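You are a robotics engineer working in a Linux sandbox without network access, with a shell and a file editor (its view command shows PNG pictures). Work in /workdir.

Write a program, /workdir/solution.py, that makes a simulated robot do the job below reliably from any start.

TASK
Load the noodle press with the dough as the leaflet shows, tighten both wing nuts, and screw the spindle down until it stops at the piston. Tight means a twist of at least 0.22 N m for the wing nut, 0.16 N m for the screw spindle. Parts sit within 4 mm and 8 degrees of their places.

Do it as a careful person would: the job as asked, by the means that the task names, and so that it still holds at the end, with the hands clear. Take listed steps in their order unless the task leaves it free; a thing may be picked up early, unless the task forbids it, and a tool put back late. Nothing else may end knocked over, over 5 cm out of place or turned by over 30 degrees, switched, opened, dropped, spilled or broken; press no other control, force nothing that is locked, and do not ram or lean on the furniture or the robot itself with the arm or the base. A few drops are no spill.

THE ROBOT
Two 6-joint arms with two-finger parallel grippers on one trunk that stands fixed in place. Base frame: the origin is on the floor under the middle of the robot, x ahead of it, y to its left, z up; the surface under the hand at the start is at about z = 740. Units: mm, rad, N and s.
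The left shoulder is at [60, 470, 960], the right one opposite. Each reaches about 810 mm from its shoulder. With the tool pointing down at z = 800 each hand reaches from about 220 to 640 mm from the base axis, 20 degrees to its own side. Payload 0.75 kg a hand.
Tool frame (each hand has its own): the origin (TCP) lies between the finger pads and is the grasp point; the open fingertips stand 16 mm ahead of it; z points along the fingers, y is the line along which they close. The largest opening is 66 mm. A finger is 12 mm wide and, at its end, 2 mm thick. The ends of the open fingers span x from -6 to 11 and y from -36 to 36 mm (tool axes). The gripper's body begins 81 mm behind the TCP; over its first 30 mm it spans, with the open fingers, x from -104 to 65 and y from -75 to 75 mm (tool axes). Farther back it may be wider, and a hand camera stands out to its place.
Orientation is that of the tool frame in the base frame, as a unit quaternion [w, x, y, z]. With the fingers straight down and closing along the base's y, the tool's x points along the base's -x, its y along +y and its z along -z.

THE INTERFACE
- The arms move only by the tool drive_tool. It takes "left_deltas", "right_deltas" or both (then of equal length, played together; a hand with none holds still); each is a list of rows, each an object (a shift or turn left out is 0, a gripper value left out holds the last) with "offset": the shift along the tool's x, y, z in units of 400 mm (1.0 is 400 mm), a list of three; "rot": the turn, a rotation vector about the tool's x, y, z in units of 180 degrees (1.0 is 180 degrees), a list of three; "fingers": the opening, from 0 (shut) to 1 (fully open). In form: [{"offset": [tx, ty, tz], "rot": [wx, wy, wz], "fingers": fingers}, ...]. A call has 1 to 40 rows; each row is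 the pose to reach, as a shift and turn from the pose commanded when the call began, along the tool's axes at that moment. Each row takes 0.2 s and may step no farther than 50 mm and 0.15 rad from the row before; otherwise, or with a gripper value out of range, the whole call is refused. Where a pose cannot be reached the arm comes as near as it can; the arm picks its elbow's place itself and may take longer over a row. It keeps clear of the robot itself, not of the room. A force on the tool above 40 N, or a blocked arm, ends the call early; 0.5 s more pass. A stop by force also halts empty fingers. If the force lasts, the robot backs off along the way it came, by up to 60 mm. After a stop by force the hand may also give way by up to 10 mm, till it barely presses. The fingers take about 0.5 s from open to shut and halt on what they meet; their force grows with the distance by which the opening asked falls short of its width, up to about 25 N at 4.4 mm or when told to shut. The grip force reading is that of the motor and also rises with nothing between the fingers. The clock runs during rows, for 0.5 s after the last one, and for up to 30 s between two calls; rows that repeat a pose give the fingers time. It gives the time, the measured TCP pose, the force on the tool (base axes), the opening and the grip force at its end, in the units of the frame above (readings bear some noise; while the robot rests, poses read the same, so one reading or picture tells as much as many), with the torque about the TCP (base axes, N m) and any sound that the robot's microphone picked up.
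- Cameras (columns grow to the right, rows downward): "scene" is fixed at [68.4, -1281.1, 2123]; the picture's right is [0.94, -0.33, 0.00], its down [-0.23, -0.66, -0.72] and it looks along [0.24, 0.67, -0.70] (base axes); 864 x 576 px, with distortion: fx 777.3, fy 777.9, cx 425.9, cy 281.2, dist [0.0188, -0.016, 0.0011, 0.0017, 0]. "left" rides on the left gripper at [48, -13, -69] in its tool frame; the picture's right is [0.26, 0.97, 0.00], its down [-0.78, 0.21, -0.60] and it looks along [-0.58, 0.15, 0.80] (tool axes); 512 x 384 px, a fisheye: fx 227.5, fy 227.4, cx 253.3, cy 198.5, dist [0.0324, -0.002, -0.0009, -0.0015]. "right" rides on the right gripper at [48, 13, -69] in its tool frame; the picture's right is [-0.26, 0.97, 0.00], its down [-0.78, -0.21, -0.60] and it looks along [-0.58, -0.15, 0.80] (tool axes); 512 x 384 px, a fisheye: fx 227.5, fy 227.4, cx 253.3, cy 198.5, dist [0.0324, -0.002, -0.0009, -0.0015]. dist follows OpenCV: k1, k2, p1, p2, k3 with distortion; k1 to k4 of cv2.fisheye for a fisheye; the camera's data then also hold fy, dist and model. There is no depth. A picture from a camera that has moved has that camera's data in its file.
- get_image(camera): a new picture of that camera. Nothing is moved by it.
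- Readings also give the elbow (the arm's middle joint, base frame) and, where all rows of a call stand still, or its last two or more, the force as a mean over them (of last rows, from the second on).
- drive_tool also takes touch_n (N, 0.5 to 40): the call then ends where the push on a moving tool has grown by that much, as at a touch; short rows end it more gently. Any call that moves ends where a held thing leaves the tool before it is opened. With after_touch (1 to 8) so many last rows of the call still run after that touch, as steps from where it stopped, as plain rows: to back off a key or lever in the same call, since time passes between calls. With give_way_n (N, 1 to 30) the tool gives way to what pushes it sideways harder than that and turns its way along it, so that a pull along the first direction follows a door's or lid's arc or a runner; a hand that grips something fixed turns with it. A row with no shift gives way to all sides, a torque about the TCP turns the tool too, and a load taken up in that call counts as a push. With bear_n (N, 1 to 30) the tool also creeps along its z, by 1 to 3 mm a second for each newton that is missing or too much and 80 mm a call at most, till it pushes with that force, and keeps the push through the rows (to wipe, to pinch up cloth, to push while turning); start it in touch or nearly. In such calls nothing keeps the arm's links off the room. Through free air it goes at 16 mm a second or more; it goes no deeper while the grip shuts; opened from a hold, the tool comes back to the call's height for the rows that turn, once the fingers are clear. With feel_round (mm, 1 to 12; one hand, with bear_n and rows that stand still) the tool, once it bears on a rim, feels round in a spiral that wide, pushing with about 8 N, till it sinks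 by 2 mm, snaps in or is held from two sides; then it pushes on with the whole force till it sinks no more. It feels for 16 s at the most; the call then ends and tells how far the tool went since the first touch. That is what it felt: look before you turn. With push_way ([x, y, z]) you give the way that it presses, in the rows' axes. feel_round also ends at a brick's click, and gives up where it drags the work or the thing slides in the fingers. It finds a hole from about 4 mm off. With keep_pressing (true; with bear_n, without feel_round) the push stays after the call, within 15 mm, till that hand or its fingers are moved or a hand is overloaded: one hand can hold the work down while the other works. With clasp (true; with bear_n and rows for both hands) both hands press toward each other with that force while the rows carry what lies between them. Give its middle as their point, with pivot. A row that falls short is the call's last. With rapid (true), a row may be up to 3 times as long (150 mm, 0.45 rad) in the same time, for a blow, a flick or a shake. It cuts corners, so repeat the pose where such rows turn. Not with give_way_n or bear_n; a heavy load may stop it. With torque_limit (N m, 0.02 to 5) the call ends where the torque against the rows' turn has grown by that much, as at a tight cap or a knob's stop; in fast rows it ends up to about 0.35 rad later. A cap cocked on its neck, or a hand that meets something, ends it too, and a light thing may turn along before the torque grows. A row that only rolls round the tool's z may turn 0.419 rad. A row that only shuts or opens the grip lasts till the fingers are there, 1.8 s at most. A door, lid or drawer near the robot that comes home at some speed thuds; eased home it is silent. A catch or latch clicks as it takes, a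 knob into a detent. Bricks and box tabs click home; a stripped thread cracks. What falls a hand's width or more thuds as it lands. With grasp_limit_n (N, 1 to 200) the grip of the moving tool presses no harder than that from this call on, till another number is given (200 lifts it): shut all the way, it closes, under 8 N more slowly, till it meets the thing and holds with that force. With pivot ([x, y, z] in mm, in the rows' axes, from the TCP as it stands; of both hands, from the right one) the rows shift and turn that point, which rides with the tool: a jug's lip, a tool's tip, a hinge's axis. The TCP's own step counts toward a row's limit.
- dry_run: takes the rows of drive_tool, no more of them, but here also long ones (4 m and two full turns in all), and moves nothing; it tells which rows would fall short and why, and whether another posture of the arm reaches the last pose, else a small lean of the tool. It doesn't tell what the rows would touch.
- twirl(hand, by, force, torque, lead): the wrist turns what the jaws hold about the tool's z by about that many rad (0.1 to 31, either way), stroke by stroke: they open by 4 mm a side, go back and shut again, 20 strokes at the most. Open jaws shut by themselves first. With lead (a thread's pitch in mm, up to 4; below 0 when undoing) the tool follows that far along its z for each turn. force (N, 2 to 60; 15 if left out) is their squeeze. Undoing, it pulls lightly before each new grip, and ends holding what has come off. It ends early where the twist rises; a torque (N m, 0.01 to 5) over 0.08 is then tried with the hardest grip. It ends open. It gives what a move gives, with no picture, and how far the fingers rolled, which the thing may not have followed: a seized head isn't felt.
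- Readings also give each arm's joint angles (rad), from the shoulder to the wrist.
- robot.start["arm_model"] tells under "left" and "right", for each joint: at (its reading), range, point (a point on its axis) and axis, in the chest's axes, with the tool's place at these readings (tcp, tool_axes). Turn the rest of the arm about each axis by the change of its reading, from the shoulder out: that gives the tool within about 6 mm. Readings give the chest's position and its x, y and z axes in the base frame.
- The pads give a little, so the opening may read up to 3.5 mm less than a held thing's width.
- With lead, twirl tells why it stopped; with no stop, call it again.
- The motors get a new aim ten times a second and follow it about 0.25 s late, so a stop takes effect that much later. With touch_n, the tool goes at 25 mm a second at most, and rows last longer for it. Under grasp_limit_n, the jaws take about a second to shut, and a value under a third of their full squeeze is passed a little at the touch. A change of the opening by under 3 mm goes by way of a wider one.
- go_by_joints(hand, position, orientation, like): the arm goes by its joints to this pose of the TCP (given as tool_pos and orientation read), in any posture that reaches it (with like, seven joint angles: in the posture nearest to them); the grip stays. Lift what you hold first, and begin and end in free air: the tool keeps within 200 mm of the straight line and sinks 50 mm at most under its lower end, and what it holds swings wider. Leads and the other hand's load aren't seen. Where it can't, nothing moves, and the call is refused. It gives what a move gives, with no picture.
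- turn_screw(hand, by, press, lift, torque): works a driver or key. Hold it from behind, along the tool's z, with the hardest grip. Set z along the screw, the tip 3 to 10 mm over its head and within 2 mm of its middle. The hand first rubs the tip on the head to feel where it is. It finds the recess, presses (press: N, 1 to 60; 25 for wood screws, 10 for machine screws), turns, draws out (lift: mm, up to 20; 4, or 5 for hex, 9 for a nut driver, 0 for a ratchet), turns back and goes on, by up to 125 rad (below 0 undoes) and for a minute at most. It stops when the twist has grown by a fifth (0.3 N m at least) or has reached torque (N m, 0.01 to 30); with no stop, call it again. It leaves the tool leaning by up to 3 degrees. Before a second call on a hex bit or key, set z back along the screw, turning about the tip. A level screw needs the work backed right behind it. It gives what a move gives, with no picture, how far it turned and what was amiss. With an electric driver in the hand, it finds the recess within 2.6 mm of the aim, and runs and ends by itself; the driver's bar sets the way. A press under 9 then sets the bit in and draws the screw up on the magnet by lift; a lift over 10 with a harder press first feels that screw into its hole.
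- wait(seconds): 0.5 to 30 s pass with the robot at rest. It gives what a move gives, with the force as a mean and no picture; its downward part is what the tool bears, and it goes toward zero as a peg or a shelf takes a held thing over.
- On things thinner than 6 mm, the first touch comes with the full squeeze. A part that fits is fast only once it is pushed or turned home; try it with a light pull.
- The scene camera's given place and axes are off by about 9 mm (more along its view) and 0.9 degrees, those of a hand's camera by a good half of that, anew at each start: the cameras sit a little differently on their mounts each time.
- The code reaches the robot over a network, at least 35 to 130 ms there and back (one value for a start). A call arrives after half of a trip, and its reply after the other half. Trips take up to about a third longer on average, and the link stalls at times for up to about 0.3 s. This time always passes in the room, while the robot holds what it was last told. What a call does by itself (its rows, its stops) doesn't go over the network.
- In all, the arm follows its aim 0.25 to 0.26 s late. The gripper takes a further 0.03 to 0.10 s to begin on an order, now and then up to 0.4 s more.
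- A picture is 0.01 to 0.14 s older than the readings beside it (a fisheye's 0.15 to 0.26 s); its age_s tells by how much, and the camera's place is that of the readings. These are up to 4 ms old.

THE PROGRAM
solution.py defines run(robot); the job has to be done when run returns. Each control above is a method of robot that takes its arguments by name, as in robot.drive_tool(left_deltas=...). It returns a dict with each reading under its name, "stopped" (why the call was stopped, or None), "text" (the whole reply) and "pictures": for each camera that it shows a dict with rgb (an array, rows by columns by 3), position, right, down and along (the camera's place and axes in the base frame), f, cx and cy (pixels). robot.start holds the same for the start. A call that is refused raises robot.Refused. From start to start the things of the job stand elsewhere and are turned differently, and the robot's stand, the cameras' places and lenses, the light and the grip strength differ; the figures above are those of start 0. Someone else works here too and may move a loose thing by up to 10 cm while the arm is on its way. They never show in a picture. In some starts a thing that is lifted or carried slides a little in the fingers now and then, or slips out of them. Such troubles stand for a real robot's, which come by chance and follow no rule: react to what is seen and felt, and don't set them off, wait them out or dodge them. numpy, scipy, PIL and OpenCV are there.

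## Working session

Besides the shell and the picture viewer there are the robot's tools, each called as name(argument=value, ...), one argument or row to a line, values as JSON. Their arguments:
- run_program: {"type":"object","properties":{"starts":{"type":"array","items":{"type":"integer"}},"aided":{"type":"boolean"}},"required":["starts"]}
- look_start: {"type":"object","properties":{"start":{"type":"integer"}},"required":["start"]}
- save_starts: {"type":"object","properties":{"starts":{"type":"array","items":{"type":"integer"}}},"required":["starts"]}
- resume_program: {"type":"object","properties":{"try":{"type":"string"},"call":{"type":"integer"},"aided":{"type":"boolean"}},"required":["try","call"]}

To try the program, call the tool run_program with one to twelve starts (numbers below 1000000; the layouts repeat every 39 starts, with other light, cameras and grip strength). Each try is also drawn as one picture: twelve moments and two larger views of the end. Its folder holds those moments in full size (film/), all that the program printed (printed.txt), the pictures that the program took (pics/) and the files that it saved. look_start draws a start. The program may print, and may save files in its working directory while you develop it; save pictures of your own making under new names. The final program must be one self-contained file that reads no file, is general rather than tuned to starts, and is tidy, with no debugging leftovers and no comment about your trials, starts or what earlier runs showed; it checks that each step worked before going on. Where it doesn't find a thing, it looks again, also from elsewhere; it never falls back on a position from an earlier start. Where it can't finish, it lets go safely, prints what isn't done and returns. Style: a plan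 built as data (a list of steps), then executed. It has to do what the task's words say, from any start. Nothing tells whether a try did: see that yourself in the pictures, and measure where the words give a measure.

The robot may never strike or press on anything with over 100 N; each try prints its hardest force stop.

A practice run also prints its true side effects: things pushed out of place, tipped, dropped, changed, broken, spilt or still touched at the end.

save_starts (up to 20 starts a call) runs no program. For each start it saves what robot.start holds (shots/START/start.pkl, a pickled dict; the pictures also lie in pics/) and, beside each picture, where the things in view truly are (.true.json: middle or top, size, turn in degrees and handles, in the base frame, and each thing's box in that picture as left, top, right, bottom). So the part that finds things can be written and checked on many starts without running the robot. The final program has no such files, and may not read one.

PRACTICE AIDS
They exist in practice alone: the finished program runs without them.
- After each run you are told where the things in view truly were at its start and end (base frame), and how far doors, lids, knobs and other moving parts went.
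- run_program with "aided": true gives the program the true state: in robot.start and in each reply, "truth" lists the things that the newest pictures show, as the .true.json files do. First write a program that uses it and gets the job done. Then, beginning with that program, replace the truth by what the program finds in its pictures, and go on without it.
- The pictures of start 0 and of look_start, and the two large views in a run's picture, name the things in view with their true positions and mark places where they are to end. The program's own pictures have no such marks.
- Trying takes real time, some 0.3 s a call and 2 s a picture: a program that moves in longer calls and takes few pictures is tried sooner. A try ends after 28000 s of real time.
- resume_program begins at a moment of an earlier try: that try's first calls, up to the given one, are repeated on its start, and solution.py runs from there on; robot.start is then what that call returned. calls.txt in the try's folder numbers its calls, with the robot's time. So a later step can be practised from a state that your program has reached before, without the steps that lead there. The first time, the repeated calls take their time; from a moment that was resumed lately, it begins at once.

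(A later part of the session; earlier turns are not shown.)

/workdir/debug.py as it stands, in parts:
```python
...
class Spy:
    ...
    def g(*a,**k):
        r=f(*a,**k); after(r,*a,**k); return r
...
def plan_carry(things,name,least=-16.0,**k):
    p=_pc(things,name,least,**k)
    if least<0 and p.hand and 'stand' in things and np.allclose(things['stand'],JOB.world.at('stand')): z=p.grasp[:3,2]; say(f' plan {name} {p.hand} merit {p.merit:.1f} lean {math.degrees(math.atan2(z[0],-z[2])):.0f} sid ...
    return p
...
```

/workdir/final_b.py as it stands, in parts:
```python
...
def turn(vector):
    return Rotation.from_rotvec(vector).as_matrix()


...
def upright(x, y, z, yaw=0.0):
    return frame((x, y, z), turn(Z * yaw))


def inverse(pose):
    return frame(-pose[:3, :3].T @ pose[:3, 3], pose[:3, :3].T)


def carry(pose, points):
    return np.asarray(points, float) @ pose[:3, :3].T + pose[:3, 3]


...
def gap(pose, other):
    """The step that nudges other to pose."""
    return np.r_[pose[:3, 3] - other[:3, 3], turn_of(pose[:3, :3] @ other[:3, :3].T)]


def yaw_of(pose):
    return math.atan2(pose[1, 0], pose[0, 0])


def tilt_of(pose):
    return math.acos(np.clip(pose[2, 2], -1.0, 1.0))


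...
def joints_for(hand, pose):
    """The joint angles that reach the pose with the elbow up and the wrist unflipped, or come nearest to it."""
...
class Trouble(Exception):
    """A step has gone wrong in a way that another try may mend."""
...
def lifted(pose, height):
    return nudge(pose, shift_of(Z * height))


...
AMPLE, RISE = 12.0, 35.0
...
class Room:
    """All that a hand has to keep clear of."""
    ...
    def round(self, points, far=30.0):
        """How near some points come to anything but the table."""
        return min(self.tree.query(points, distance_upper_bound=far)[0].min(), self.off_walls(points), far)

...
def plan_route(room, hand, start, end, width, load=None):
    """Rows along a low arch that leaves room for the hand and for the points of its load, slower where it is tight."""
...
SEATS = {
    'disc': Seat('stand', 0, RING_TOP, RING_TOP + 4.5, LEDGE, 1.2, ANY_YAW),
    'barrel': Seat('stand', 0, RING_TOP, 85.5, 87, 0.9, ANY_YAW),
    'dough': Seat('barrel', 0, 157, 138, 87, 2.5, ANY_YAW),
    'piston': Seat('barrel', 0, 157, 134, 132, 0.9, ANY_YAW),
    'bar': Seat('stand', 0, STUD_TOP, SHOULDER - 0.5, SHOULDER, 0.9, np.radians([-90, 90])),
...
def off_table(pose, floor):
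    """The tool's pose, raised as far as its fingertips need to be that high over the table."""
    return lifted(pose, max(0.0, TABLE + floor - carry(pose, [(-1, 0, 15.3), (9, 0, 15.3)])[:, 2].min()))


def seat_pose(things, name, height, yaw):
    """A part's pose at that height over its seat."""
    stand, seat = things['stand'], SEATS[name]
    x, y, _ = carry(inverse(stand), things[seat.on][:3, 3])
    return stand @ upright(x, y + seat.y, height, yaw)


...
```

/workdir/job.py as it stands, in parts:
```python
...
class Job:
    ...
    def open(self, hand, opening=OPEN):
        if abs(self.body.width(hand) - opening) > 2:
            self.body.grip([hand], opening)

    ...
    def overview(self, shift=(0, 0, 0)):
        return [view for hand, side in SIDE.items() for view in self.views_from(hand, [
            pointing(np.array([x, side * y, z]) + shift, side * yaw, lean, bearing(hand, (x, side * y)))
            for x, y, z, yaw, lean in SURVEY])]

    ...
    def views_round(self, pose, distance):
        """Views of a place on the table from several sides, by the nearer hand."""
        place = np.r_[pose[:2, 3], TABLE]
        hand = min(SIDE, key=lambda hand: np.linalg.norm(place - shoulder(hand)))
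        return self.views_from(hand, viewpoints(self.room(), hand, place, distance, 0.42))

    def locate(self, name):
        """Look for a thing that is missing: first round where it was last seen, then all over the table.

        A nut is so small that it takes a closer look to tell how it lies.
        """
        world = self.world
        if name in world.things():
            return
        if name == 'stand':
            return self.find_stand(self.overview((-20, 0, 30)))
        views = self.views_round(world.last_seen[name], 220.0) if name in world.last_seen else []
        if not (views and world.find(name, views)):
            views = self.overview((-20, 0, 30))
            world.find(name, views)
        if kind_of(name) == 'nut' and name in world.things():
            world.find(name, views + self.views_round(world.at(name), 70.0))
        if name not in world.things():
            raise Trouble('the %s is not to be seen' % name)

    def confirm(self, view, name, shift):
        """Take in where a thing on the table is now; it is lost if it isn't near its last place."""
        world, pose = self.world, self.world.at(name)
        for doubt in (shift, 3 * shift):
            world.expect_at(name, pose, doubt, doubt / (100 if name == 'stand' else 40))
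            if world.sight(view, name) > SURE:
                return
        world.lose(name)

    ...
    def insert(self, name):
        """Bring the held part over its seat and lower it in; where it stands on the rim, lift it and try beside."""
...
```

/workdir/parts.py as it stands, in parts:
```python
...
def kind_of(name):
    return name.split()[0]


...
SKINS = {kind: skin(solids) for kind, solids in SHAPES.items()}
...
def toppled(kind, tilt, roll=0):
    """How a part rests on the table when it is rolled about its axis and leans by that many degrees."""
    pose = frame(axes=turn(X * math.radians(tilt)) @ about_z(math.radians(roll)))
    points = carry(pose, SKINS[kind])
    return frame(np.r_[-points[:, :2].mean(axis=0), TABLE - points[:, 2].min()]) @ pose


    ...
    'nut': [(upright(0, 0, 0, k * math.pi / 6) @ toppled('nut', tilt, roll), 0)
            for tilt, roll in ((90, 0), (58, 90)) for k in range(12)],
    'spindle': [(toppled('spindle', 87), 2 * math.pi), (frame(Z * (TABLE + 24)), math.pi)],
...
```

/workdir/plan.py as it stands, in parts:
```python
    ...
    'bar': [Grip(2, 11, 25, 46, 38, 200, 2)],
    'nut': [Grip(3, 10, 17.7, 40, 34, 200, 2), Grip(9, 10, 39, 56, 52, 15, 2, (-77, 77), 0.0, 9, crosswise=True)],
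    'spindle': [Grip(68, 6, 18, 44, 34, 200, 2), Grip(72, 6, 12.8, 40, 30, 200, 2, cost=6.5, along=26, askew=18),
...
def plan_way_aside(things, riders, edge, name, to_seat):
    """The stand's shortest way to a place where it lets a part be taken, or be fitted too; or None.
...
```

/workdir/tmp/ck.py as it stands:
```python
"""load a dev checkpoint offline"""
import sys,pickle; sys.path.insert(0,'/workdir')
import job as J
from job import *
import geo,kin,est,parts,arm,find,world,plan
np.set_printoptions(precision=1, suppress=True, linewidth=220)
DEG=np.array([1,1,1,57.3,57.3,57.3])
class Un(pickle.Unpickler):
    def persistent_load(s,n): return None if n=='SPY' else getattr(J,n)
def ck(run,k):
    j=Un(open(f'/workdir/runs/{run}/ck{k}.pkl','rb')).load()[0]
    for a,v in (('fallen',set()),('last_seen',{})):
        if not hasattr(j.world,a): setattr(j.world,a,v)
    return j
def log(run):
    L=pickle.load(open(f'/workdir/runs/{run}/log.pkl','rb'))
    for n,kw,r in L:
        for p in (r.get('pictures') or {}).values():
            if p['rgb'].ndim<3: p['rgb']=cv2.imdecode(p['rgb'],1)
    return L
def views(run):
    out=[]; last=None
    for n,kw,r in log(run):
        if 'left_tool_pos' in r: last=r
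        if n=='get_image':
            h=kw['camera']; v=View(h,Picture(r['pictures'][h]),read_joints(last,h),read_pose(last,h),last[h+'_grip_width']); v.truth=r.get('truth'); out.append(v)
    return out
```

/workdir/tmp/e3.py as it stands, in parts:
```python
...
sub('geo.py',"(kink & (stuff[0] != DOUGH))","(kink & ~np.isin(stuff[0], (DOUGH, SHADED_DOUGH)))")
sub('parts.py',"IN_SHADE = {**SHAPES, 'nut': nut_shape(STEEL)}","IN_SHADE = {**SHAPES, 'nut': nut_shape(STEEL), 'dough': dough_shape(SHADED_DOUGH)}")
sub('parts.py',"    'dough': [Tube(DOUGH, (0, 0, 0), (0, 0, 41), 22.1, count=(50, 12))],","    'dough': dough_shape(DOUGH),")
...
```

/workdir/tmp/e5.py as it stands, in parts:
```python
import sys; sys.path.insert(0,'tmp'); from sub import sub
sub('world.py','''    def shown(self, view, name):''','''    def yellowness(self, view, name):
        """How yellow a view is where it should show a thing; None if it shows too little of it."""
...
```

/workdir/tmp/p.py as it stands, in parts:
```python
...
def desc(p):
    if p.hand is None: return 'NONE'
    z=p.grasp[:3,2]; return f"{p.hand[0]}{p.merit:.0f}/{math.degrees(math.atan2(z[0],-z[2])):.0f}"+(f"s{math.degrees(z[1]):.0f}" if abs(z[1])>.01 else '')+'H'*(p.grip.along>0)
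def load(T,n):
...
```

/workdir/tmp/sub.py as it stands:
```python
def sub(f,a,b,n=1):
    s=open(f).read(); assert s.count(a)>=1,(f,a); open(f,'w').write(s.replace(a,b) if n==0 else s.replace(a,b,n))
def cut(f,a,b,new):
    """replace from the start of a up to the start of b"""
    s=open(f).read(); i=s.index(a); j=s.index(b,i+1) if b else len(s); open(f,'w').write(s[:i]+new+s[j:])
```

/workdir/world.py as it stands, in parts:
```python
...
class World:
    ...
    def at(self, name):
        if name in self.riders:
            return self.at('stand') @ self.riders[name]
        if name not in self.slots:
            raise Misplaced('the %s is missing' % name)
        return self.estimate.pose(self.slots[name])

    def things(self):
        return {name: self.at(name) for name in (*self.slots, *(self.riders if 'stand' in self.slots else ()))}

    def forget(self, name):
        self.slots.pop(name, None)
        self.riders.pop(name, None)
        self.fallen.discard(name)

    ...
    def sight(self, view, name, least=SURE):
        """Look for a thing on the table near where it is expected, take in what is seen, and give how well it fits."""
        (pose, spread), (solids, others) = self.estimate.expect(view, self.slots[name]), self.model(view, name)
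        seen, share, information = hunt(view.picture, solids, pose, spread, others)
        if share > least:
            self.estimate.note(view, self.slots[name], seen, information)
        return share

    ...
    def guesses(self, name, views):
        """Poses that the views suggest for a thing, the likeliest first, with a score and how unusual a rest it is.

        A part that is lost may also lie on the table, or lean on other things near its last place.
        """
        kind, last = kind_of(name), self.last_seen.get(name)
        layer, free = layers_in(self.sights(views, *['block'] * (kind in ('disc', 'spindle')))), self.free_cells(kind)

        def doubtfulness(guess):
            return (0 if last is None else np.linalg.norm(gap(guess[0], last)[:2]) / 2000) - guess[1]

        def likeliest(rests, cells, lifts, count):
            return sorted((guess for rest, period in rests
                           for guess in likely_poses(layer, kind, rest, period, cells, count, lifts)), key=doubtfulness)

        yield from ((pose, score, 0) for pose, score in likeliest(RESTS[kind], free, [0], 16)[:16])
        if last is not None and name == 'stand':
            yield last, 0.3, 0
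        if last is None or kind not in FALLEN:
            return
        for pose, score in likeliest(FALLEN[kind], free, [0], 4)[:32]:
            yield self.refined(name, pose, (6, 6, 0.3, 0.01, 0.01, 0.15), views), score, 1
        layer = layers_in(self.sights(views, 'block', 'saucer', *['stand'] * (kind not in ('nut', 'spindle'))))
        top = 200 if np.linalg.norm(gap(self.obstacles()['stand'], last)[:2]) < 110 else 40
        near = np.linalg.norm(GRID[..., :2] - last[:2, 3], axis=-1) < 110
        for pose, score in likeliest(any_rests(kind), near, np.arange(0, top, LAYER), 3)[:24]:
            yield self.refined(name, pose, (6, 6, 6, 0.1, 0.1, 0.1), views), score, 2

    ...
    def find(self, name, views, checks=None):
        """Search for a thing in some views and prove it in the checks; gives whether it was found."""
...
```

View /workdir/runs/054_start411/film.png

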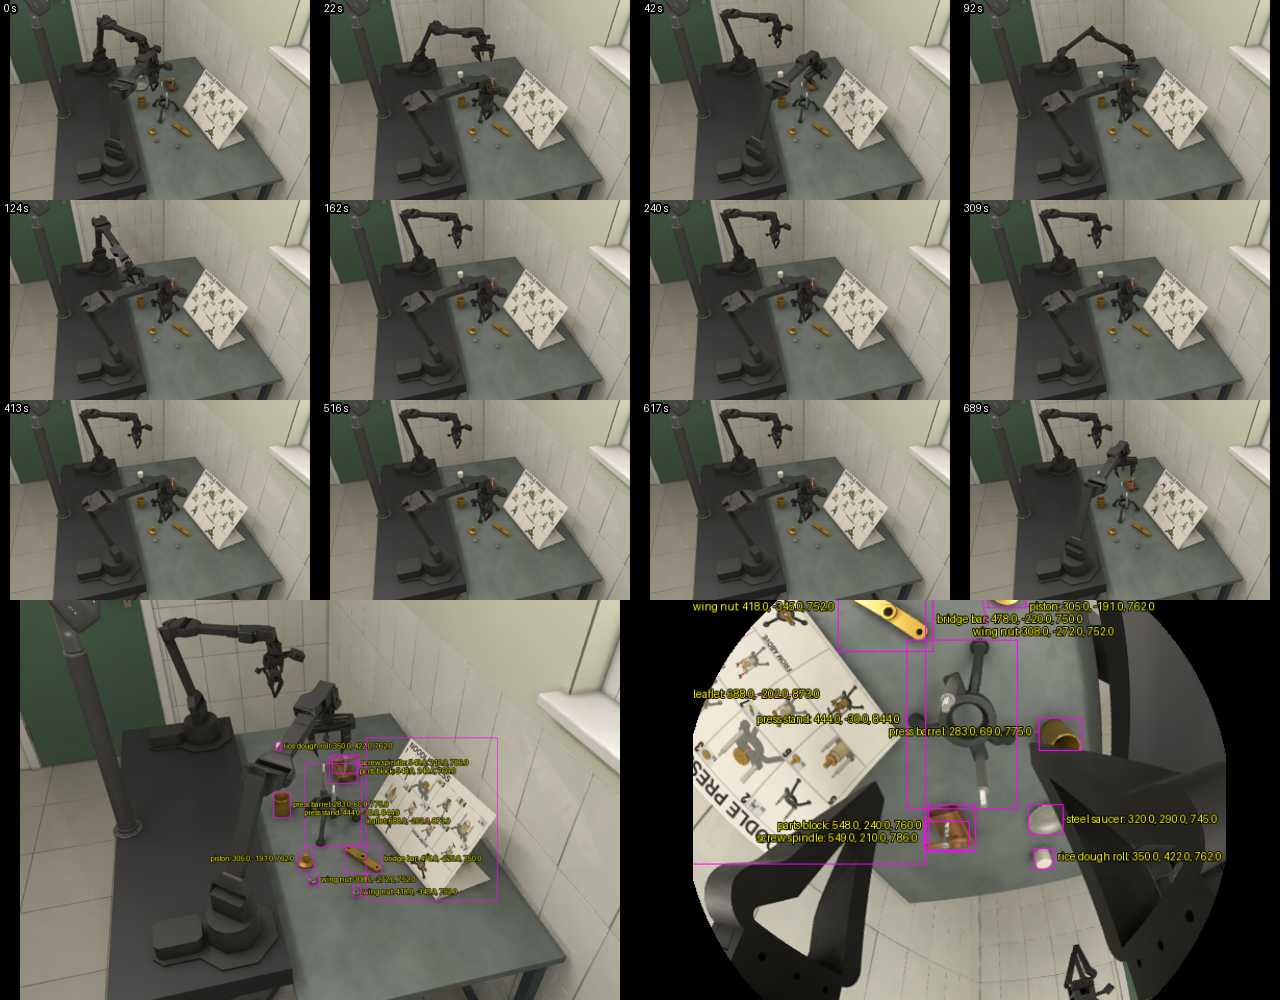

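```bash
cd /workdir && cat > tmp/r1.py <<'E'
import sys; sys.path.insert(0,'/workdir/tmp')
from ck import *
j=ck(sys.argv[1],int(sys.argv[2])); name=sys.argv[3]; w=j.world; T=w.things(); print('edge',w.edge,'stand',T['stand'][:2,3])
p=plan_carry(T,name); g=p.grip
take=off_table(T[name]@p.turn@p.grasp,g.floor); put=seat_pose(T,name,SEATS[name].entry+25,p.yaw)@p.grasp
r=plan_route(Room(T,name),p.hand,lifted(take,RISE),put,g.width,carry(inverse(p.grasp),SKINS[kind_of(name)]))
print(len(r))
for q in r[::2]:
    P=q@inverse(p.grasp); print(P[:3,3].round(),round(tilt_of(P)*57.3),np.degrees(joints_for(p.hand,q)).round())
E
python3 tmp/r1.py 054_start411 2 disc; python3 tmp/p.py $(seq 0 38) 2>&1 | cut -c1-200
```

```text
edge 220.0 stand [422.5 -26.4]
43
[543. 278. 826.] 0 [ 4. 49. 71. 49. 79. 60.]
[505. 274. 864.] 5 [ 6. 39. 79. 45. 80. 56.]
[469. 262. 876.] 11 [10. 34. 83. 39. 81. 49.]
[440. 252. 880.] 17 [15. 31. 86. 33. 80. 41.]
[416. 244. 880.] 22 [19. 28. 88. 27. 80. 34.]
[397. 238. 879.] 26 [23. 26. 90. 22. 80. 27.]
[382. 233. 878.] 30 [28. 25. 91. 17. 79. 20.]
[371. 228. 877.] 33 [32. 24. 92. 11. 79. 12.]
[363. 222. 877.] 35 [36. 23. 93.  6. 78.  5.]
[358. 215. 877.] 36 [40. 22. 93.  0. 77. -2.]
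[355. 206. 879.] 36 [44. 22. 93. -5. 77. -9.]
[353. 195. 880.] 36 [ 48.  22.  93. -10.  76. -17.]
[353. 181. 883.] 34 [ 52.  23.  92. -16.  75. -24.]
[354. 164. 886.] 32 [ 56.  23.  92. -21.  74. -31.]
[355. 143. 890.] 29 [ 60.  24.  90. -26.  73. -39.]
[356. 119. 894.] 25 [ 63.  26.  89. -32.  71. -47.]
[357.  91. 898.] 20 [ 67.  28.  87. -37.  70. -55.]
[359.  60. 899.] 15 [ 69.  30.  84. -42.  68. -63.]
[364.  24. 897.] 8 [ 71.  34.  80. -48.  65. -71.]
[382.  -7. 887.] 3 [ 71.  40.  74. -52.  63. -79.]
[402. -21. 874.] 1 [ 70.  44.  70. -54.  61. -83.]
[423. -26. 862.] 0 [ 68.  47.  66. -55.  59. -85.]
0 l4/-49(46,32) l6/-21(14,61) l8/-35(11,2) r7/-42(14,3) | 2 -140,-120,0 | r12/0(15,1) r11/0(15,0) r9/-28(13,12) l6/35(16,0)  t 4 1 0
1 l4/-49(14,38) l10/-14(12,11) l9/-14(10,17) r8/-28(14,2) | 2 -100,-100,0 | r12/0(12,1) r11/-7(17,0) r12/0(13,2) l8/-42(40,0)  t 2 0 1
2 l4/-49(43,34) l6/-21(14,59) l8/-35(11,6) l8/-35(10,5) | 2 -140,-120,0 | r12/0(12,1) r11/0(17,0) r12/0(12,0) l0/28H(16,0)  t 4 7 0
3 l4/-49(40,3) l10/-14(12,32) l9/-14(13,11) l9/-28(44,5) [bar r6/0 [ 400. -400.]] | 2 -140,-160,0 | r12/0(16,0) r11/-7(17,8) r12/0(12,0) l8/-42(45,0)  t 3 1 1
4 l4/-49(44,45) l10/-14(17,37) r11/7(10,19) r11/7(12,7) | 2 -60,-40,0 | r12/0(19,2) r11/-7(12,2) r12/0(12,2) l7/28(14,3)  t 4 0 0
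5 l4/-49(46,2) l10/-14(9,31) l9/-14(18,21) l9/-14(43,6) | 2 -100,-100,0 | r10/-7(39,2) r11/-7(13,12) r12/0(16,2) l8/-35(17,1)  t 3 0 1
6 l4/-49(44,2) l10/-14(12,11) l9/-14(18,9) r8/-28(12,8) | 2 -80,-100,14 | r10/-14(12,1) r11/0(17,12) r12/0(18,3) l8/-42(45,-0)  t 3 0 1
7 l4/-49(50,16) l10/-14(10,32) l9/-14(11,7) l9/-14(40,14) | 2 -100,-100,0 | r12/0(12,2) r11/-7(18,0) r12/0(20,2) l8/-35(46,0)  t 2 0 0
8 l8/0(20,47) l12/0(18,24) l11/0(10,6) l11/0(11,16) | 2 -100,-120,0 | r12/0(17,4) r11/0(17,3) r12/0(14,3) l9/-21(31,2)  t 2 0 0
9 l4/-49(47,31) l4/63(16,69) l9/-14(17,3) l9/-21(41,8) | 2 -100,-100,0 | r12/0(19,0) r11/-14(16,0) r12/0(19,3) l7/35(16,0)  t 5 0 1
10 l4/-49(50,18) l10/-14(14,15) l9/-14(11,9) l9/-28(12,0) | 2 -140,-160,0 | r12/0(17,0) r9/-28(14,30) r12/0(12,2) l0/-49H(18,0)  t 2 2 1
11 l4/-49(41,35) l10/-14(10,35) l7/42(11,15) r8/-28(13,7) | 2 -80,-100,14 | r12/0(13,8) r11/0(13,10) r12/0(13,1) l7/-49(16,0)  t 3 1 1
12 l4/-49(44,37) l10/-14(13,12) l9/-14(10,20) l9/-21(12,17) [bar r-3/-7s12 [ 370. -400.]] | 2 -140,-160,0 | r12/0(16,0) r11/-7(11,0) r11/-7(23,7) l8/-35(17,-0)  t 3 2 1
13 l4/-49(47,35) l10/-14(11,8) l9/-14(12,9) l9/-21(10,6) [nut 1 r7/0 [ 370. -400.]] | 2 -140,-160,0 | r12/0(13,2) r11/-7(16,3) r12/0(12,7) l8/-35(17,-0)  t 3 1 0
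14 l4/-49(41,34) l7/-21(13,28) l9/-14(13,8) r8/-28(12,7) [bar r6/0 [ 340. -430.]] | 2 -120,-100,0 | r12/0(21,1) r11/0(14,15) r12/0(15,2) l7/28(16,0)  t 3 6 1
15 l4/-49(50,31) r10/-14(12,10) l8/-35(18,5) r10/-14(15,7) | 2 -60,-80,0 | r12/0(17,0) r11/0(14,3) r12/0(14,2) l-5/-50s8H(13,0)  t 3 5 1
16 S[  0.   0. -14.] l3/-49(17,46) r11/-7(9,28) r10/-21(12,1) r11/7(11,7) | 2 -60,-40,-14 | r12/0(13,2) r11/-7(18,9) r12/0(12,2) l7/-49(15,1)  t 3 0 1
17 l7/0(19,9) l10/-14(11,28) l10/7(19,0) l10/7(14,17) | 2 -100,-60,14 | r12/0(16,2) r10/-21(12,7) r12/0(13,1) l10/-21(17,2)  t 2 1 1
18 l3/-49(44,3) r6/-21(12,7) l7/-42(16,7) r9/-35(13,0) [nut 1 r7/0 [ 370. -400.]] | 2 -100,-100,0 | r10/-14(35,3) r11/0(17,-0) r12/0(12,0) l7/-56(49,2)  t 3 1 1
19 l3/-49(15,0) r6/-21(12,31) r8/-35(12,1) r9/-35(14,11) | 2 -100,-100,0 | r12/0(22,0) r11/-14(20,0) r12/0(12,1) l7/-56(44,5)  t 3 0 1
20 l7/0(20,30) l11/7(12,12) l10/7(19,-0) l10/-14(10,5) | 2 -80,-80,0 | r12/0(12,1) r11/-7(15,-0) r12/0(12,0) l9/-28(14,3)  t 2 0 0
21 l4/-49(44,39) r11/7(10,9) l9/-21(20,3) r10/-7(11,6) | 2 -60,-40,0 | r12/0(12,1) r11/-7(20,9) r12/0(13,1) l9/-35(44,0)  t 3 0 0
22 l4/-49(43,11) l10/-14(11,10) l9/-14(11,16) r8/-28(13,6) | 2 -100,-100,0 | r12/0(15,2) r11/-7(13,2) r12/0(12,1) l8/-35(46,0)  t 3 0 0
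23 l7/0(21,32) l11/7(12,13) l10/7(11,26) l10/-7(15,1) [nut 2 r6/-14 [ 370. -400.]] | 2 -120,-140,0 | r12/0(12,2) r9/-7(39,3) r12/0(13,2) l9/-28(18,0)  t 2 3 0
24 l7/0(20,31) l11/7(10,31) l10/7(18,0) l10/-7(42,6) | 2 -120,-140,0 | r12/0(13,8) r11/-7(13,2) r12/0(20,0) l9/-35(42,-0)  t 2 0 1
25 l3/-49(40,3) l2/49(17,92) l7/-42(18,8) r9/-35(12,0) | 2 -100,-100,0 | r12/0(12,2) r11/0(23,16) r12/0(12,1) l7/-56(48,1)  t 3 0 1
26 l8/0(26,52) l12/0(9,29) l10/-14(13,4) l9/-35(41,3) [nut 1 r7/0 [ 370. -400.]] | 2 -100,-200,0 | r11/0(12,2) r11/-7(16,3) r12/0(12,1) l8/-35(24,0)  t 2 2 0
27 S[  0.   0. -14.] l2/-49(47,41) r5/63(10,6) r10/-21(10,17) r10/-14(10,8) | 2 -120,-40,-14 | r12/0(18,3) r11/0(20,25) r12/0(12,0) l-0/35H(15,0)  t 4 11 1
28 l4/-49(38,3) l10/-14(10,32) l9/-21(45,0) l9/-14(39,14) | 2 -100,-100,0 | r12/0(18,0) r7/0(13,10) r12/0(14,2) l8/-35(44,0)  t 3 0 1
29 l3/-49(45,18) l5/63(33,5) l7/-42(11,3) r6/-49(16,0) [nut 1 r7/0 [ 400. -400.]] [bar r-3/-7s12 [ 460. -460.]] | 2 -140,-160,0 | r12/0(16,0) r11/0(15,15) r12/0(13,0) l6/-56(17,-0)  t 4 9 1
30 l7/0(19,32) l11/7(13,2) l10/7(21,0) r7/-42(14,8) | 2 -140,-140,0 | r12/0(13,2) r9/-28(13,-0) r12/0(12,0) l9/-28(16,0)  t 2 1 0
31 l4/-49(48,30) l10/-14(15,22) l9/-14(17,9) l9/-14(44,6) | 2 -120,-80,14 | r12/0(14,0) r10/-14(43,7) r12/0(12,1) l9/-28(43,0)  t 3 1 1
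32 l4/7(28,95) l11/7(13,16) l10/7(11,8) l10/-14(11,6) [bar r6/0 [ 370. -400.]] | 2 -60,-260,14 | r12/0(14,2) r7/21(16,3) r12/0(12,1) l6/-63(18,1)  t 3 3 1
33 l4/-49(46,32) l6/-21(14,55) l8/-35(10,6) l8/-35(13,16) [bar r2/0s-6 [ 340. -400.]] | 2 -80,-140,14 | r12/0(14,2) r10/7(14,3) r12/0(31,1) l7/-56(16,1)  t 4 2 1
34 l4/-49(44,3) l4/63(9,7) l8/-35(11,14) l7/-49(12,4) | 2 -140,-200,0 | r10/-21(11,3) r5/-14(15,0) r12/0(18,2) l7/-56(48,0)  t 3 0 1
35 l3/-49(46,12) l4/63(10,-0) l7/-42(15,6) l7/-42(10,5) | 2 -140,-160,0 | r12/0(18,8) r9/-28(12,25) r12/0(11,2) l6/-63(18,0)  t 3 0 1
36 l4/-49(40,3) l10/-14(11,10) l9/-14(16,9) r8/-28(12,7) | 2 -140,-80,0 | r12/0(14,1) r9/7(21,0) r12/0(13,1) l9/-28(14,3)  t 3 1 1
37 l7/0(20,51) l11/7(12,12) l10/7(16,7) l9/-21(12,1) [nut 1 r7/0 [ 370. -400.]] | 2 -120,-140,0 | r11/-7(13,3) r11/-7(16,3) r12/0(11,10) l7/28(18,0)  t 2 2 0
38 l3/-49(47,10) r6/-21(13,46) l7/-42(18,2) r9/-35(15,3) | 2 -100,-100,0 | r4/-14(21,30) r11/0(15,11) r12/0(12,2) l7/-56(49,2)  t 3 0 1
```

```bash
cd /workdir && sed -n '/STEP 10/,$p' runs/054_start410/trace.txt | grep -v "sight stand" | cut -c1-150 | head -60; for s in 400 401 403 404 405 406 407 408 409; do echo == $s; awk '/DROP/{f=1} /STEP/{f=0} f' runs/054_start$s/trace.txt | grep -E "DROP| plan |grip|RECOVER|find|STOP" | cut -c1-110; done | head -120
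```

```text
#279 t584 STEP 10 set the second wing nut on its stud
#279 t584  plan nut 2 right merit 10.7 lean -14 side 0 yaw 60
#283 t591   sight nut 2 p75 0.72 [ 366.9 -220.4] -20.1 d [-0.9  0.1] TRUE [363.0, -224.0] z0.0 yaw159.0 tilt0
#284 t595   alight hop30 [ 0.9  0.2  0.9  0.1 -0.2  0. ] F [0.9, 1.3, 1.4]
#285 t595   sight nut 2 p76 0.74 [ 366.6 -220.6] -20.1 d [-0.2 -0.1] TRUE [363.0, -224.0] z0.0 yaw159.0 tilt0
#286 t596   grip [(17.1, 23.9)] F [[2.2, 0.4, 3.5]]
#288 t598   held nut 2 p77 0.59 0.63 0.62  d [-0.3  0.1 -0.  -0.  -0.2 -0. ]  tilt 0.2 TRUE [362.0, -224.0] z35.0 yaw159.0 tilt0
#290 t601 TEXT heard: thud
#290 t601 DROP nut 2 8 16 [ 454.5 -164.3  887.9]
#291 t603   grip [(0.0, 17.1)] F [[-8.0, -6.7, -1.1]]
#291 t603 RECOVER dropped on purpose
#300 t619   sight nut 2 p80 0.57 [533.6 -23.7] 52.9 d [-0.1  0. ] TRUE [538.0, -30.0] z-6.0 yaw-127.0 tilt120
#300 t619   sight nut 2 p80 0.47 [533.7 -23.7] 52.9 d [ 0.1 -0. ] TRUE [538.0, -30.0] z-6.0 yaw-127.0 tilt120
#300 t619   sight nut 2 p80 0.49 [533.9 -23.6] 53.0 d [0.2 0.1] TRUE [538.0, -30.0] z-6.0 yaw-127.0 tilt120
#300 t619  find nut 2 True
#306 t662   sight nut 2 p83 0.29 [529.6 -19.4] 52.5 d [0. 0.] TRUE [538.0, -30.0] z-6.0 yaw-127.0 tilt120
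#306 t662   sight nut 2 p83 0.51 [530.8 -19.7] 52.6 d [ 1.2 -0.3] TRUE [538.0, -30.0] z-6.0 yaw-127.0 tilt120
#306 t662   sight nut 2 p83 0.38 [530.8 -19.7] 52.6 d [0. 0.] TRUE [538.0, -30.0] z-6.0 yaw-127.0 tilt120
#306 t662  find nut 2 True
#306 t662 RECOVER the nut 2 lies where no hand can take hold of it
#313 t707   sight nut 2 p86 0.66 [732.1 -85.1] 10.3 d [-0.  -0.2] TRUE [538.0, -30.0] z-6.0 yaw-127.0 tilt120
#313 t707   sight nut 2 p86 0.53 [732.2 -85. ] 10.3 d [0.  0.1] TRUE [538.0, -30.0] z-6.0 yaw-127.0 tilt120
#313 t707   sight nut 2 p86 0.66 [732.2 -84.9] 10.3 d [0.  0.1] TRUE [538.0, -30.0] z-6.0 yaw-127.0 tilt120
#313 t707  find nut 2 True
#315 t743   sight nut 2 p87 0.55 [730.6 -86. ] 11.5 d [-0.2 -0.4] TRUE [538.0, -30.0] z-6.0 yaw-127.0 tilt120
#315 t743   sight nut 2 p87 0.66 [730.7 -85.9] 11.5 d [0.1 0. ] TRUE [538.0, -30.0] z-6.0 yaw-127.0 tilt120
#315 t743   sight nut 2 p87 0.50 [730.7 -85.8] 11.5 d [0.1 0.2] TRUE [538.0, -30.0] z-6.0 yaw-127.0 tilt120
#315 t743  find nut 2 True
#315 t743 RECOVER the nut 2 lies where no hand can take hold of it
#322 t788  find nut 2 False
#349 t857   sight nut 2 p102 0.44 [546.1 -29.6] -129.1 d [-0.   0.3] TRUE [538.0, -30.0] z-6.0 yaw-127.0 tilt120
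#349 t857   sight nut 2 p102 0.47 [546. -30.] -129.0 d [-0.1 -0.4] TRUE [538.0, -30.0] z-6.0 yaw-127.0 tilt120
#349 t857   sight nut 2 p102 0.49 [546. -30.] -129.0 d [0. 0.] TRUE [538.0, -30.0] z-6.0 yaw-127.0 tilt120
#349 t857  find nut 2 True
#355 t899   sight nut 2 p105 0.60 [731.2 -84.8] 178.8 d [-0.3 -0.1] TRUE [538.0, -30.0] z-6.0 yaw-127.0 tilt120
#355 t899   sight nut 2 p105 0.53 [731.2 -84.8] 178.7 d [0. 0.] TRUE [538.0, -30.0] z-6.0 yaw-127.0 tilt120
#355 t899   sight nut 2 p105 0.53 [731.4 -84.5] 178.8 d [0.2 0.3] TRUE [538.0, -30.0] z-6.0 yaw-127.0 tilt120
#355 t899  find nut 2 True
#355 t899 RECOVER the nut 2 lies where no hand can take hold of it
#362 t944  find nut 2 False
#388 t1009   sight nut 2 p120 0.21 [ 608. -100.] 0.0 d [0. 0.] TRUE [538.0, -30.0] z-6.0 yaw-127.0 tilt120
#388 t1009   sight nut 2 p120 0.56 [ 609.  -107.2] 7.4 d [ 1.  -7.2] TRUE [538.0, -30.0] z-6.0 yaw-127.0 tilt120
#388 t1009   sight nut 2 p120 0.42 [ 607.1 -107.9] 7.9 d [-1.9 -0.7] TRUE [538.0, -30.0] z-6.0 yaw-127.0 tilt120
#388 t1009  find nut 2 True
#394 t1052   sight nut 2 p123 0.29 [ 614.1 -105.3] 16.3 d [0. 0.] TRUE [538.0, -30.0] z-6.0 yaw-127.0 tilt120
#394 t1052   sight nut 2 p123 0.22 [ 614.1 -105.3] 16.3 d [0. 0.] TRUE [538.0, -30.0] z-6.0 yaw-127.0 tilt120
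#394 t1052   sight nut 2 p123 0.31 [ 614.1 -105.3] 16.3 d [0. 0.] TRUE [538.0, -30.0] z-6.0 yaw-127.0 tilt120
#394 t1052  find nut 2 True
#394 t1052 RECOVER the nut 2 lies where no hand can take hold of it
#401 t1096   sight nut 2 p126 0.56 [532.4 -22.9] 54.7 d [ 0.1 -0.2] TRUE [538.0, -30.0] z-6.0 yaw-127.0 tilt120
#401 t1096   sight nut 2 p126 0.55 [532.2 -23.1] 54.5 d [-0.2 -0.2] TRUE [538.0, -30.0] z-6.0 yaw-127.0 tilt120
#401 t1096   sight nut 2 p126 0.65 [532.3 -22.9] 54.6 d [0.  0.2] TRUE [538.0, -30.0] z-6.0 yaw-127.0 tilt120
#401 t1096  find nut 2 True
#407 t1140   sight nut 2 p129 0.48 [534.3 -19.2] 39.8 d [-0.1 -0.2] TRUE [538.0, -30.0] z-6.0 yaw-127.0 tilt120
#407 t1140   sight nut 2 p129 0.48 [534.4 -19. ] 39.8 d [0.1 0.2] TRUE [538.0, -30.0] z-6.0 yaw-127.0 tilt120
#407 t1140   sight nut 2 p129 0.57 [534.3 -19. ] 39.7 d [-0.1 -0.1] TRUE [538.0, -30.0] z-6.0 yaw-127.0 tilt120
#407 t1140  find nut 2 True
#407 t1140 RECOVER the nut 2 lies where no hand can take hold of it
#414 t1184   sight nut 2 p132 0.63 [732.6 -85.1] 10.9 d [ 0.  -0.2] TRUE [538.0, -30.0] z-6.0 yaw-127.0 tilt120
#414 t1184   sight nut 2 p132 0.51 [732.6 -84.9] 10.9 d [-0.   0.2] TRUE [538.0, -30.0] z-6.0 yaw-127.0 tilt120
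== 400
#161 t300 DROP nut 1 5 22 [ 532.3 -181.2  868.4]
#162 t301   grip [(0.1, 18.2)] F [[4.0, 2.9, -1.4]]
#162 t301 RECOVER dropped on purpose
#171 t317  find nut 1 True
#177 t360  find nut 1 True
#177 t360  plan nut 1 right merit -8.5 lean -0 side -56 yaw -120
#177 t360  plan nut 1 right merit -13.8 lean -0 side -54 yaw 0
#187 t408   grip [(36.8, 15.6)] F [[-1.8, -4.3, 7.4]]
#195 t423  plan nut 1 right merit 10.8 lean -7 side 0 yaw -90
#203 t437   grip [(17.4, 25.9)] F [[-1.7, 0.0, 3.5]]
#326 t660 DROP nut 2 5 22 [ 363.7 -231.2  933.8]
#327 t662   grip [(0.0, 18.3)] F [[1.7, 1.2, -2.4]]
#327 t662 RECOVER dropped on purpose
#336 t678  find nut 2 True
#342 t721  find nut 2 True
#342 t721  plan nut 2 right merit 10.1 lean -21 side 0 yaw 90
#348 t761   grip [(17.4, 26.5)] F [[0.0, -1.1, 2.4]]
== 401
#158 t318 DROP nut 1 2 13 [ 281.1 -201.   856.4]
#159 t319   grip [(0.1, 24.3)] F [[0.3, -1.2, -3.3]]
#159 t319 RECOVER dropped on purpose
#168 t336  find nut 1 True
#174 t380  find nut 1 True
#174 t380  plan nut 1 right merit 10.6 lean 0 side 0 yaw -90
#180 t418   grip [(17.2, 32.9)] F [[0.4, 0.7, 2.2]]
#277 t612 DROP nut 2 9 13 [ 421.  -146.6  966.1]
#278 t613   grip [(0.0, 24.5)] F [[3.8, 2.8, -1.1]]
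#278 t613 RECOVER dropped on purpose
#287 t629  find nut 2 True
#293 t673  find nut 2 True
#293 t673  plan nut 2 right merit 4.6 lean -42 side 0 yaw 120
#299 t716   grip [(17.7, 32.8)] F [[-4.2, -1.6, 2.8]]
== 403
#123 t240 DROP nut 1 5 24 [ 412.2 -215.4  778.5]
#124 t242   grip [(0.0, 24.5)] F [[4.5, 3.2, -2.6]]
#124 t242 RECOVER dropped on purpose
#133 t258  find nut 1 True
#139 t301  find nut 1 True
#139 t301  plan nut 1 right merit 7.0 lean 0 side 0 yaw 0
#146 t343   grip [(17.3, 33.1)] F [[-1.3, -1.4, 3.6]]
#164 t378   grip [(13.5, 33.6), (13.5, 33.4)] F [[-8.5, 2.4, 1.7], [-9.8, -6.9, 2.1]]
#310 t660 DROP nut 2 4 12 [ 306.3 -236.9  885.4]
#311 t661   grip [(0.1, 24.3)] F [[-0.2, 0.3, -3.2]]
#311 t661 RECOVER dropped on purpose
#320 t677  find nut 2 True
#326 t720  find nut 2 True
#326 t720  plan nut 2 right merit 12.0 lean 0 side 0 yaw 60
#332 t762   grip [(17.0, 33.0)] F [[0.3, -0.3, 1.4]]
== 404
#197 t414 DROP nut 1 1 16 [ 399.8 -245.9  794.5]
#198 t416   grip [(0.0, 15.3)] F [[-3.9, -2.0, 1.2]]
#198 t416 RECOVER dropped on purpose
#207 t432  find nut 1 True
#213 t476  find nut 1 True
#213 t476  plan nut 1 right merit 11.0 lean 0 side 0 yaw -60
#219 t515   grip [(17.3, 21.7)] F [[1.3, -0.2, 1.4]]
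#358 t769 DROP nut 2 2 15 [ 420.  -327.9  843.3]
#359 t770   grip [(0.3, 15.6)] F [[0.1, 0.5, -2.4]]
#359 t770 RECOVER dropped on purpose
#368 t786  find nut 2 True
#374 t829  find nut 2 True
#374 t829  plan nut 2 right merit 11.9 lean 0 side 0 yaw 60
#380 t871   grip [(17.2, 22.3)] F [[0.2, -0.7, 1.5]]
== 405
#152 t301 DROP nut 1 8 14 [ 457.7 -116.7  945.7]
#153 t302   grip [(0.0, 24.1)] F [[-6.9, -7.2, -1.3]]
#153 t302 RECOVER dropped on purpose
#162 t320  find nut 1 True
#166 t358  find nut 1 True
#166 t358  plan nut 1 right merit 9.9 lean -21 side 0 yaw -90
#173 t399   grip [(17.5, 33.0)] F [[-3.7, -2.5, 3.8]]
#291 t630 DROP nut 2 8 14 [ 425.1 -260.5  943.8]
#292 t631   grip [(0.1, 24.8)] F [[-1.7, -1.4, -0.1]]
#292 t631 RECOVER dropped on purpose
#301 t648  find nut 2 True
#307 t693  find nut 2 True
#307 t693  plan nut 2 right merit 11.9 lean 0 side 0 yaw 60
#313 t736   grip [(16.9, 33.1)] F [[-0.6, -0.2, 3.9]]
== 406
#174 t340 DROP nut 1 1 13 [ 446.5 -291.9  833.9]
#175 t341   grip [(0.0, 24.4)] F [[-0.7, -0.3, -2.9]]
#175 t341 RECOVER dropped on purpose
#184 t361  find nut 1 True
#190 t405  find nut 1 True
#190 t405  plan nut 1 right merit 10.6 lean 0 side 0 yaw -90
#196 t445   grip [(17.4, 33.2)] F [[1.9, 1.1, 1.2]]
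#296 t645 DROP nut 2 3 15 [ 345.1 -279.4  883. ]
#297 t646   grip [(0.2, 24.5)] F [[-3.5, -2.0, -0.3]]
#297 t646 RECOVER dropped on purpose
#306 t662  find nut 2 True
#312 t706  find nut 2 True
#312 t706  plan nut 2 right merit 11.9 lean 0 side 0 yaw 60
#318 t748   grip [(17.3, 33.3)] F [[0.0, -1.9, 1.4]]
== 407
#168 t319 DROP nut 1 2 12 [ 294.9 -167.1  854.4]
#169 t320   grip [(0.2, 21.6)] F [[0.1, -1.4, -3.4]]
#169 t320 RECOVER dropped on purpose
#178 t340  find nut 1 True
#184 t383  find nut 1 True
#184 t383  plan nut 1 right merit 10.5 lean -14 side 0 yaw -90
#192 t427   grip [(17.3, 30.1)] F [[-1.3, -2.1, 2.0]]
#310 t656 DROP nut 2 7 13 [ 300.8 -175.7  927.4]
#311 t657   grip [(0.1, 22.0)] F [[-2.6, -2.9, 0.9]]
#311 t657 RECOVER dropped on purpose
#320 t673  find nut 2 True
#326 t717  find nut 2 True
#326 t717  plan nut 2 right merit 5.4 lean 14 side 0 yaw 60
#332 t760   grip [(17.5, 29.6)] F [[-0.5, 0.0, 3.9]]
== 408
#145 t307 DROP nut 2 24 30 [ 382.5 -376.7  788. ]
#146 t308   grip [(0.0, 23.1)] F [[0.7, 1.0, -1.5]]
#146 t308 RECOVER dropped on purpose
#155 t326  find nut 2 True
#161 t370  find nut 2 True
#171 t421   grip [(13.6, 30.8), (13.3, 31.2)] F [[-6.9, 4.2, 2.4], [-1.9, -2.0, 3.0]]
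#212 t503 DROP nut 1 11 13 [408.3 -51.5 972.1]
#213 t504   grip [(0.0, 22.4)] F [[0.4, -1.1, 1.2]]
#213 t504 RECOVER dropped on purpose
#229 t540  find nut 1 True
```

```bash
cd /workdir && python3 - <<'E'
import sys; sys.path.insert(0,'tmp')
from sub import sub,cut
sub('parts.py',"((90, 0), (58, 90))","((90, 0), (120, 0), (58, 90))")
sub('world.py',"[0], 4)[:32]","[0], 4)[:40]")
cut('job.py',"        views = self.views_round(world.last_seen[name], 220.0)",'    def confirm(','''        for near in (True, False) if name in world.last_seen else (False,):
            views = self.views_round(world.last_seen[name], 220.0) if near else self.overview((-20, 0, 30))
            if views and world.find(name, views) and (
                    kind_of(name) != 'nut' or world.find(name, views + self.views_round(world.at(name), 70.0))):
                return
        raise Trouble('the %s is not to be seen' % name)

''')
E
cat > tmp/n2.py <<'E'
import sys; sys.path.insert(0,'/workdir/tmp')
from ck import *
import time
run,k,name,a,b=sys.argv[1],int(sys.argv[2]),sys.argv[3],int(sys.argv[4]),int(sys.argv[5])
V=views(run)
def show(w,t):
    if name in w.things():
        P=w.at(name); c=carry(P,(0,0,12)); print('  found',c.round(),'yaw',round(yaw_of(P)*57.3),'tilt',round(tilt_of(P)*57.3),'wing z',round(P[2,0],2),[round(w.sight(v,name,1),2) for v in vs],round(time.time()-t))
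    else: print('  none')
for vs in (V[a-1:a+2],V[a-1:b]):
    j=ck(run,k); w=j.world; w.last_seen[name]=upright(float(sys.argv[6]),float(sys.argv[7]),740,0); w.forget(name)
    t=time.time(); w.find(name,vs); show(w,t)
print([ (t['centre'],t['yaw'],t['tilt']) for t in vs[-1].truth if t['name']=='wing nut'])
pickle.dump((w.things(),w.riders,w.edge),open('/workdir/tmp/things.pkl','wb'))
E
python3 tmp/n2.py 054_start410 10 "nut 2" 78 83 454 -164
```

```text
  found [544. -22. 747.] yaw 51 tilt 120 wing z 0.0 [0.52, 0.65, 0.59] 35
  found [541. -26. 747.] yaw 54 tilt 120 wing z 0.01 [0.55, 0.67, 0.56, 0.69, 0.59, 0.58] 50
[([538.0, -30.0, 748.0], -127.0, 120), ([356.0, -20.0, 947.0], -169.0, 0)]
```

```bash
cd /workdir && cat > tmp/n3.py <<'E'
import sys; sys.path.insert(0,'/workdir'); sys.path.insert(0,'/workdir/tmp')
from p import *
import pickle
T,R_,edge=pickle.load(open('/workdir/tmp/things.pkl','rb'))
L=float(sys.argv[1]); name='nut 2'
t=time.time(); print('410:',desc(plan_carry(T,name,L,to_seat=False)),desc(plan_carry({name:T[name]},name,L,to_seat=False)),round(time.time()-t,1))
if len(sys.argv)>2:
    t=time.time(); c=plan_way_aside(T,R_,edge,name,False); print(c and gap(c[1],c[0]).round(2),round(time.time()-t))
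rng=np.random.default_rng(0)
for tilt,roll in ((90,0),(120,0),(58,90)):
    o=[];t=time.time()
    for k in range(24):
        P=upright(rng.uniform(260,640),rng.uniform(-450,-130),0,rng.uniform(0,6.28))@toppled('nut',tilt,roll)
        o.append(desc(plan_carry({name:P},name,L,to_seat=False)))
    print(tilt,o.count('NONE'),' '.join(o),round(time.time()-t))
E
python3 tmp/n3.py -16; sed -i 's/Grip(9, 10, 39, 56, 52, 15, 2, (-77, 77), 0.0, 9, crosswise=True)/Grip(9, 10, 39, 56, 52, 15, 2, (-119, 119), 0.0, 9, crosswise=True)/' plan.py; python3 tmp/n3.py -30
```

```text
410: NONE NONE 0.1
90 1 r-1/-0s-38 NONE r-2/-0s-38 r-3/-0s-38 r-5/6s-38 r-1/-0s-38 r-1/-0s-38 r-13/-0s-51 r-1/-0s-38 r-1/-0s-38 r-4/0s43 r-15/0s54 r-1/-0s-38 r-3/0s43 r-4/0s43 r-1/-0s-38 r-14/-0s-56 r-1/-0s-38 r-1/-0s-38 r-1/-0s-38 r-1/-0s-38 r-1/-0s-38 r-3/0s43 r-14/-0s-56 1
120 9 NONE r-14/-0s-54 r-14/-0s-54 r-16/0s56 r-14/-0s-54 r-14/-0s-54 NONE r-14/-0s-54 NONE NONE NONE r-14/-0s-54 NONE r-16/0s56 r-14/-0s-54 r-14/-0s-54 r-14/-0s-56 r-16/0s56 NONE r-14/-0s-54 NONE r-14/-0s-54 NONE r-14/-0s-56 2
58 0 r6/-7 r5/-28 r5/-28 r6/-7 r6/-7 r4/14 r6/-7 r5/-28 r-5/56 r-4/-56 r6/-7 r6/-7 r4/-35 r5/-28 r6/-7 r6/-7 r6/-7 r2/-42 r-6/63 r6/-7 r6/-7 r-1/-42 r6/-14 r5/-21 1
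410: NONE NONE 0.2
90 0 r-1/-0s-38 r-17/-180s-55 r-2/-0s-38 r-3/-0s-38 r-5/6s-38 r-1/-0s-38 r-1/-0s-38 r-13/-0s-51 r-1/-0s-38 r-1/-0s-38 r-4/0s43 r-15/0s54 r-1/-0s-38 r-3/0s43 r-4/0s43 r-1/-0s-38 r-14/-0s-56 r-1/-0s-38 r-1/-0s-38 r-1/-0s-38 r-1/-0s-38 r-1/-0s-38 r-3/0s43 r-14/-0s-56 1
120 1 r-15/-0s-57 r-14/-0s-54 r-14/-0s-54 r-16/0s56 r-14/-0s-54 r-14/-0s-54 NONE r-14/-0s-54 r-17/-180s-55 r-18/-180s-50 r-18/-180s-50 r-14/-0s-54 r-18/-180s-50 r-15/-0s-57 r-14/-0s-54 r-14/-0s-54 r-14/-0s-56 r-16/0s56 r-17/-180s-55 r-14/-0s-54 r-19/180s53 r-14/-0s-54 r-15/-0s-57 r-14/-0s-56 3
58 0 r6/-7 r5/-28 r5/-28 r6/-7 r6/-7 r4/14 r6/-7 r5/-28 r-5/56 r-4/-56 r6/-7 r6/-7 r4/-35 r5/-28 r6/-7 r6/-7 r6/-7 r2/-42 r-6/63 r6/-7 r6/-7 r-1/-42 r6/-14 r5/-21 1
```

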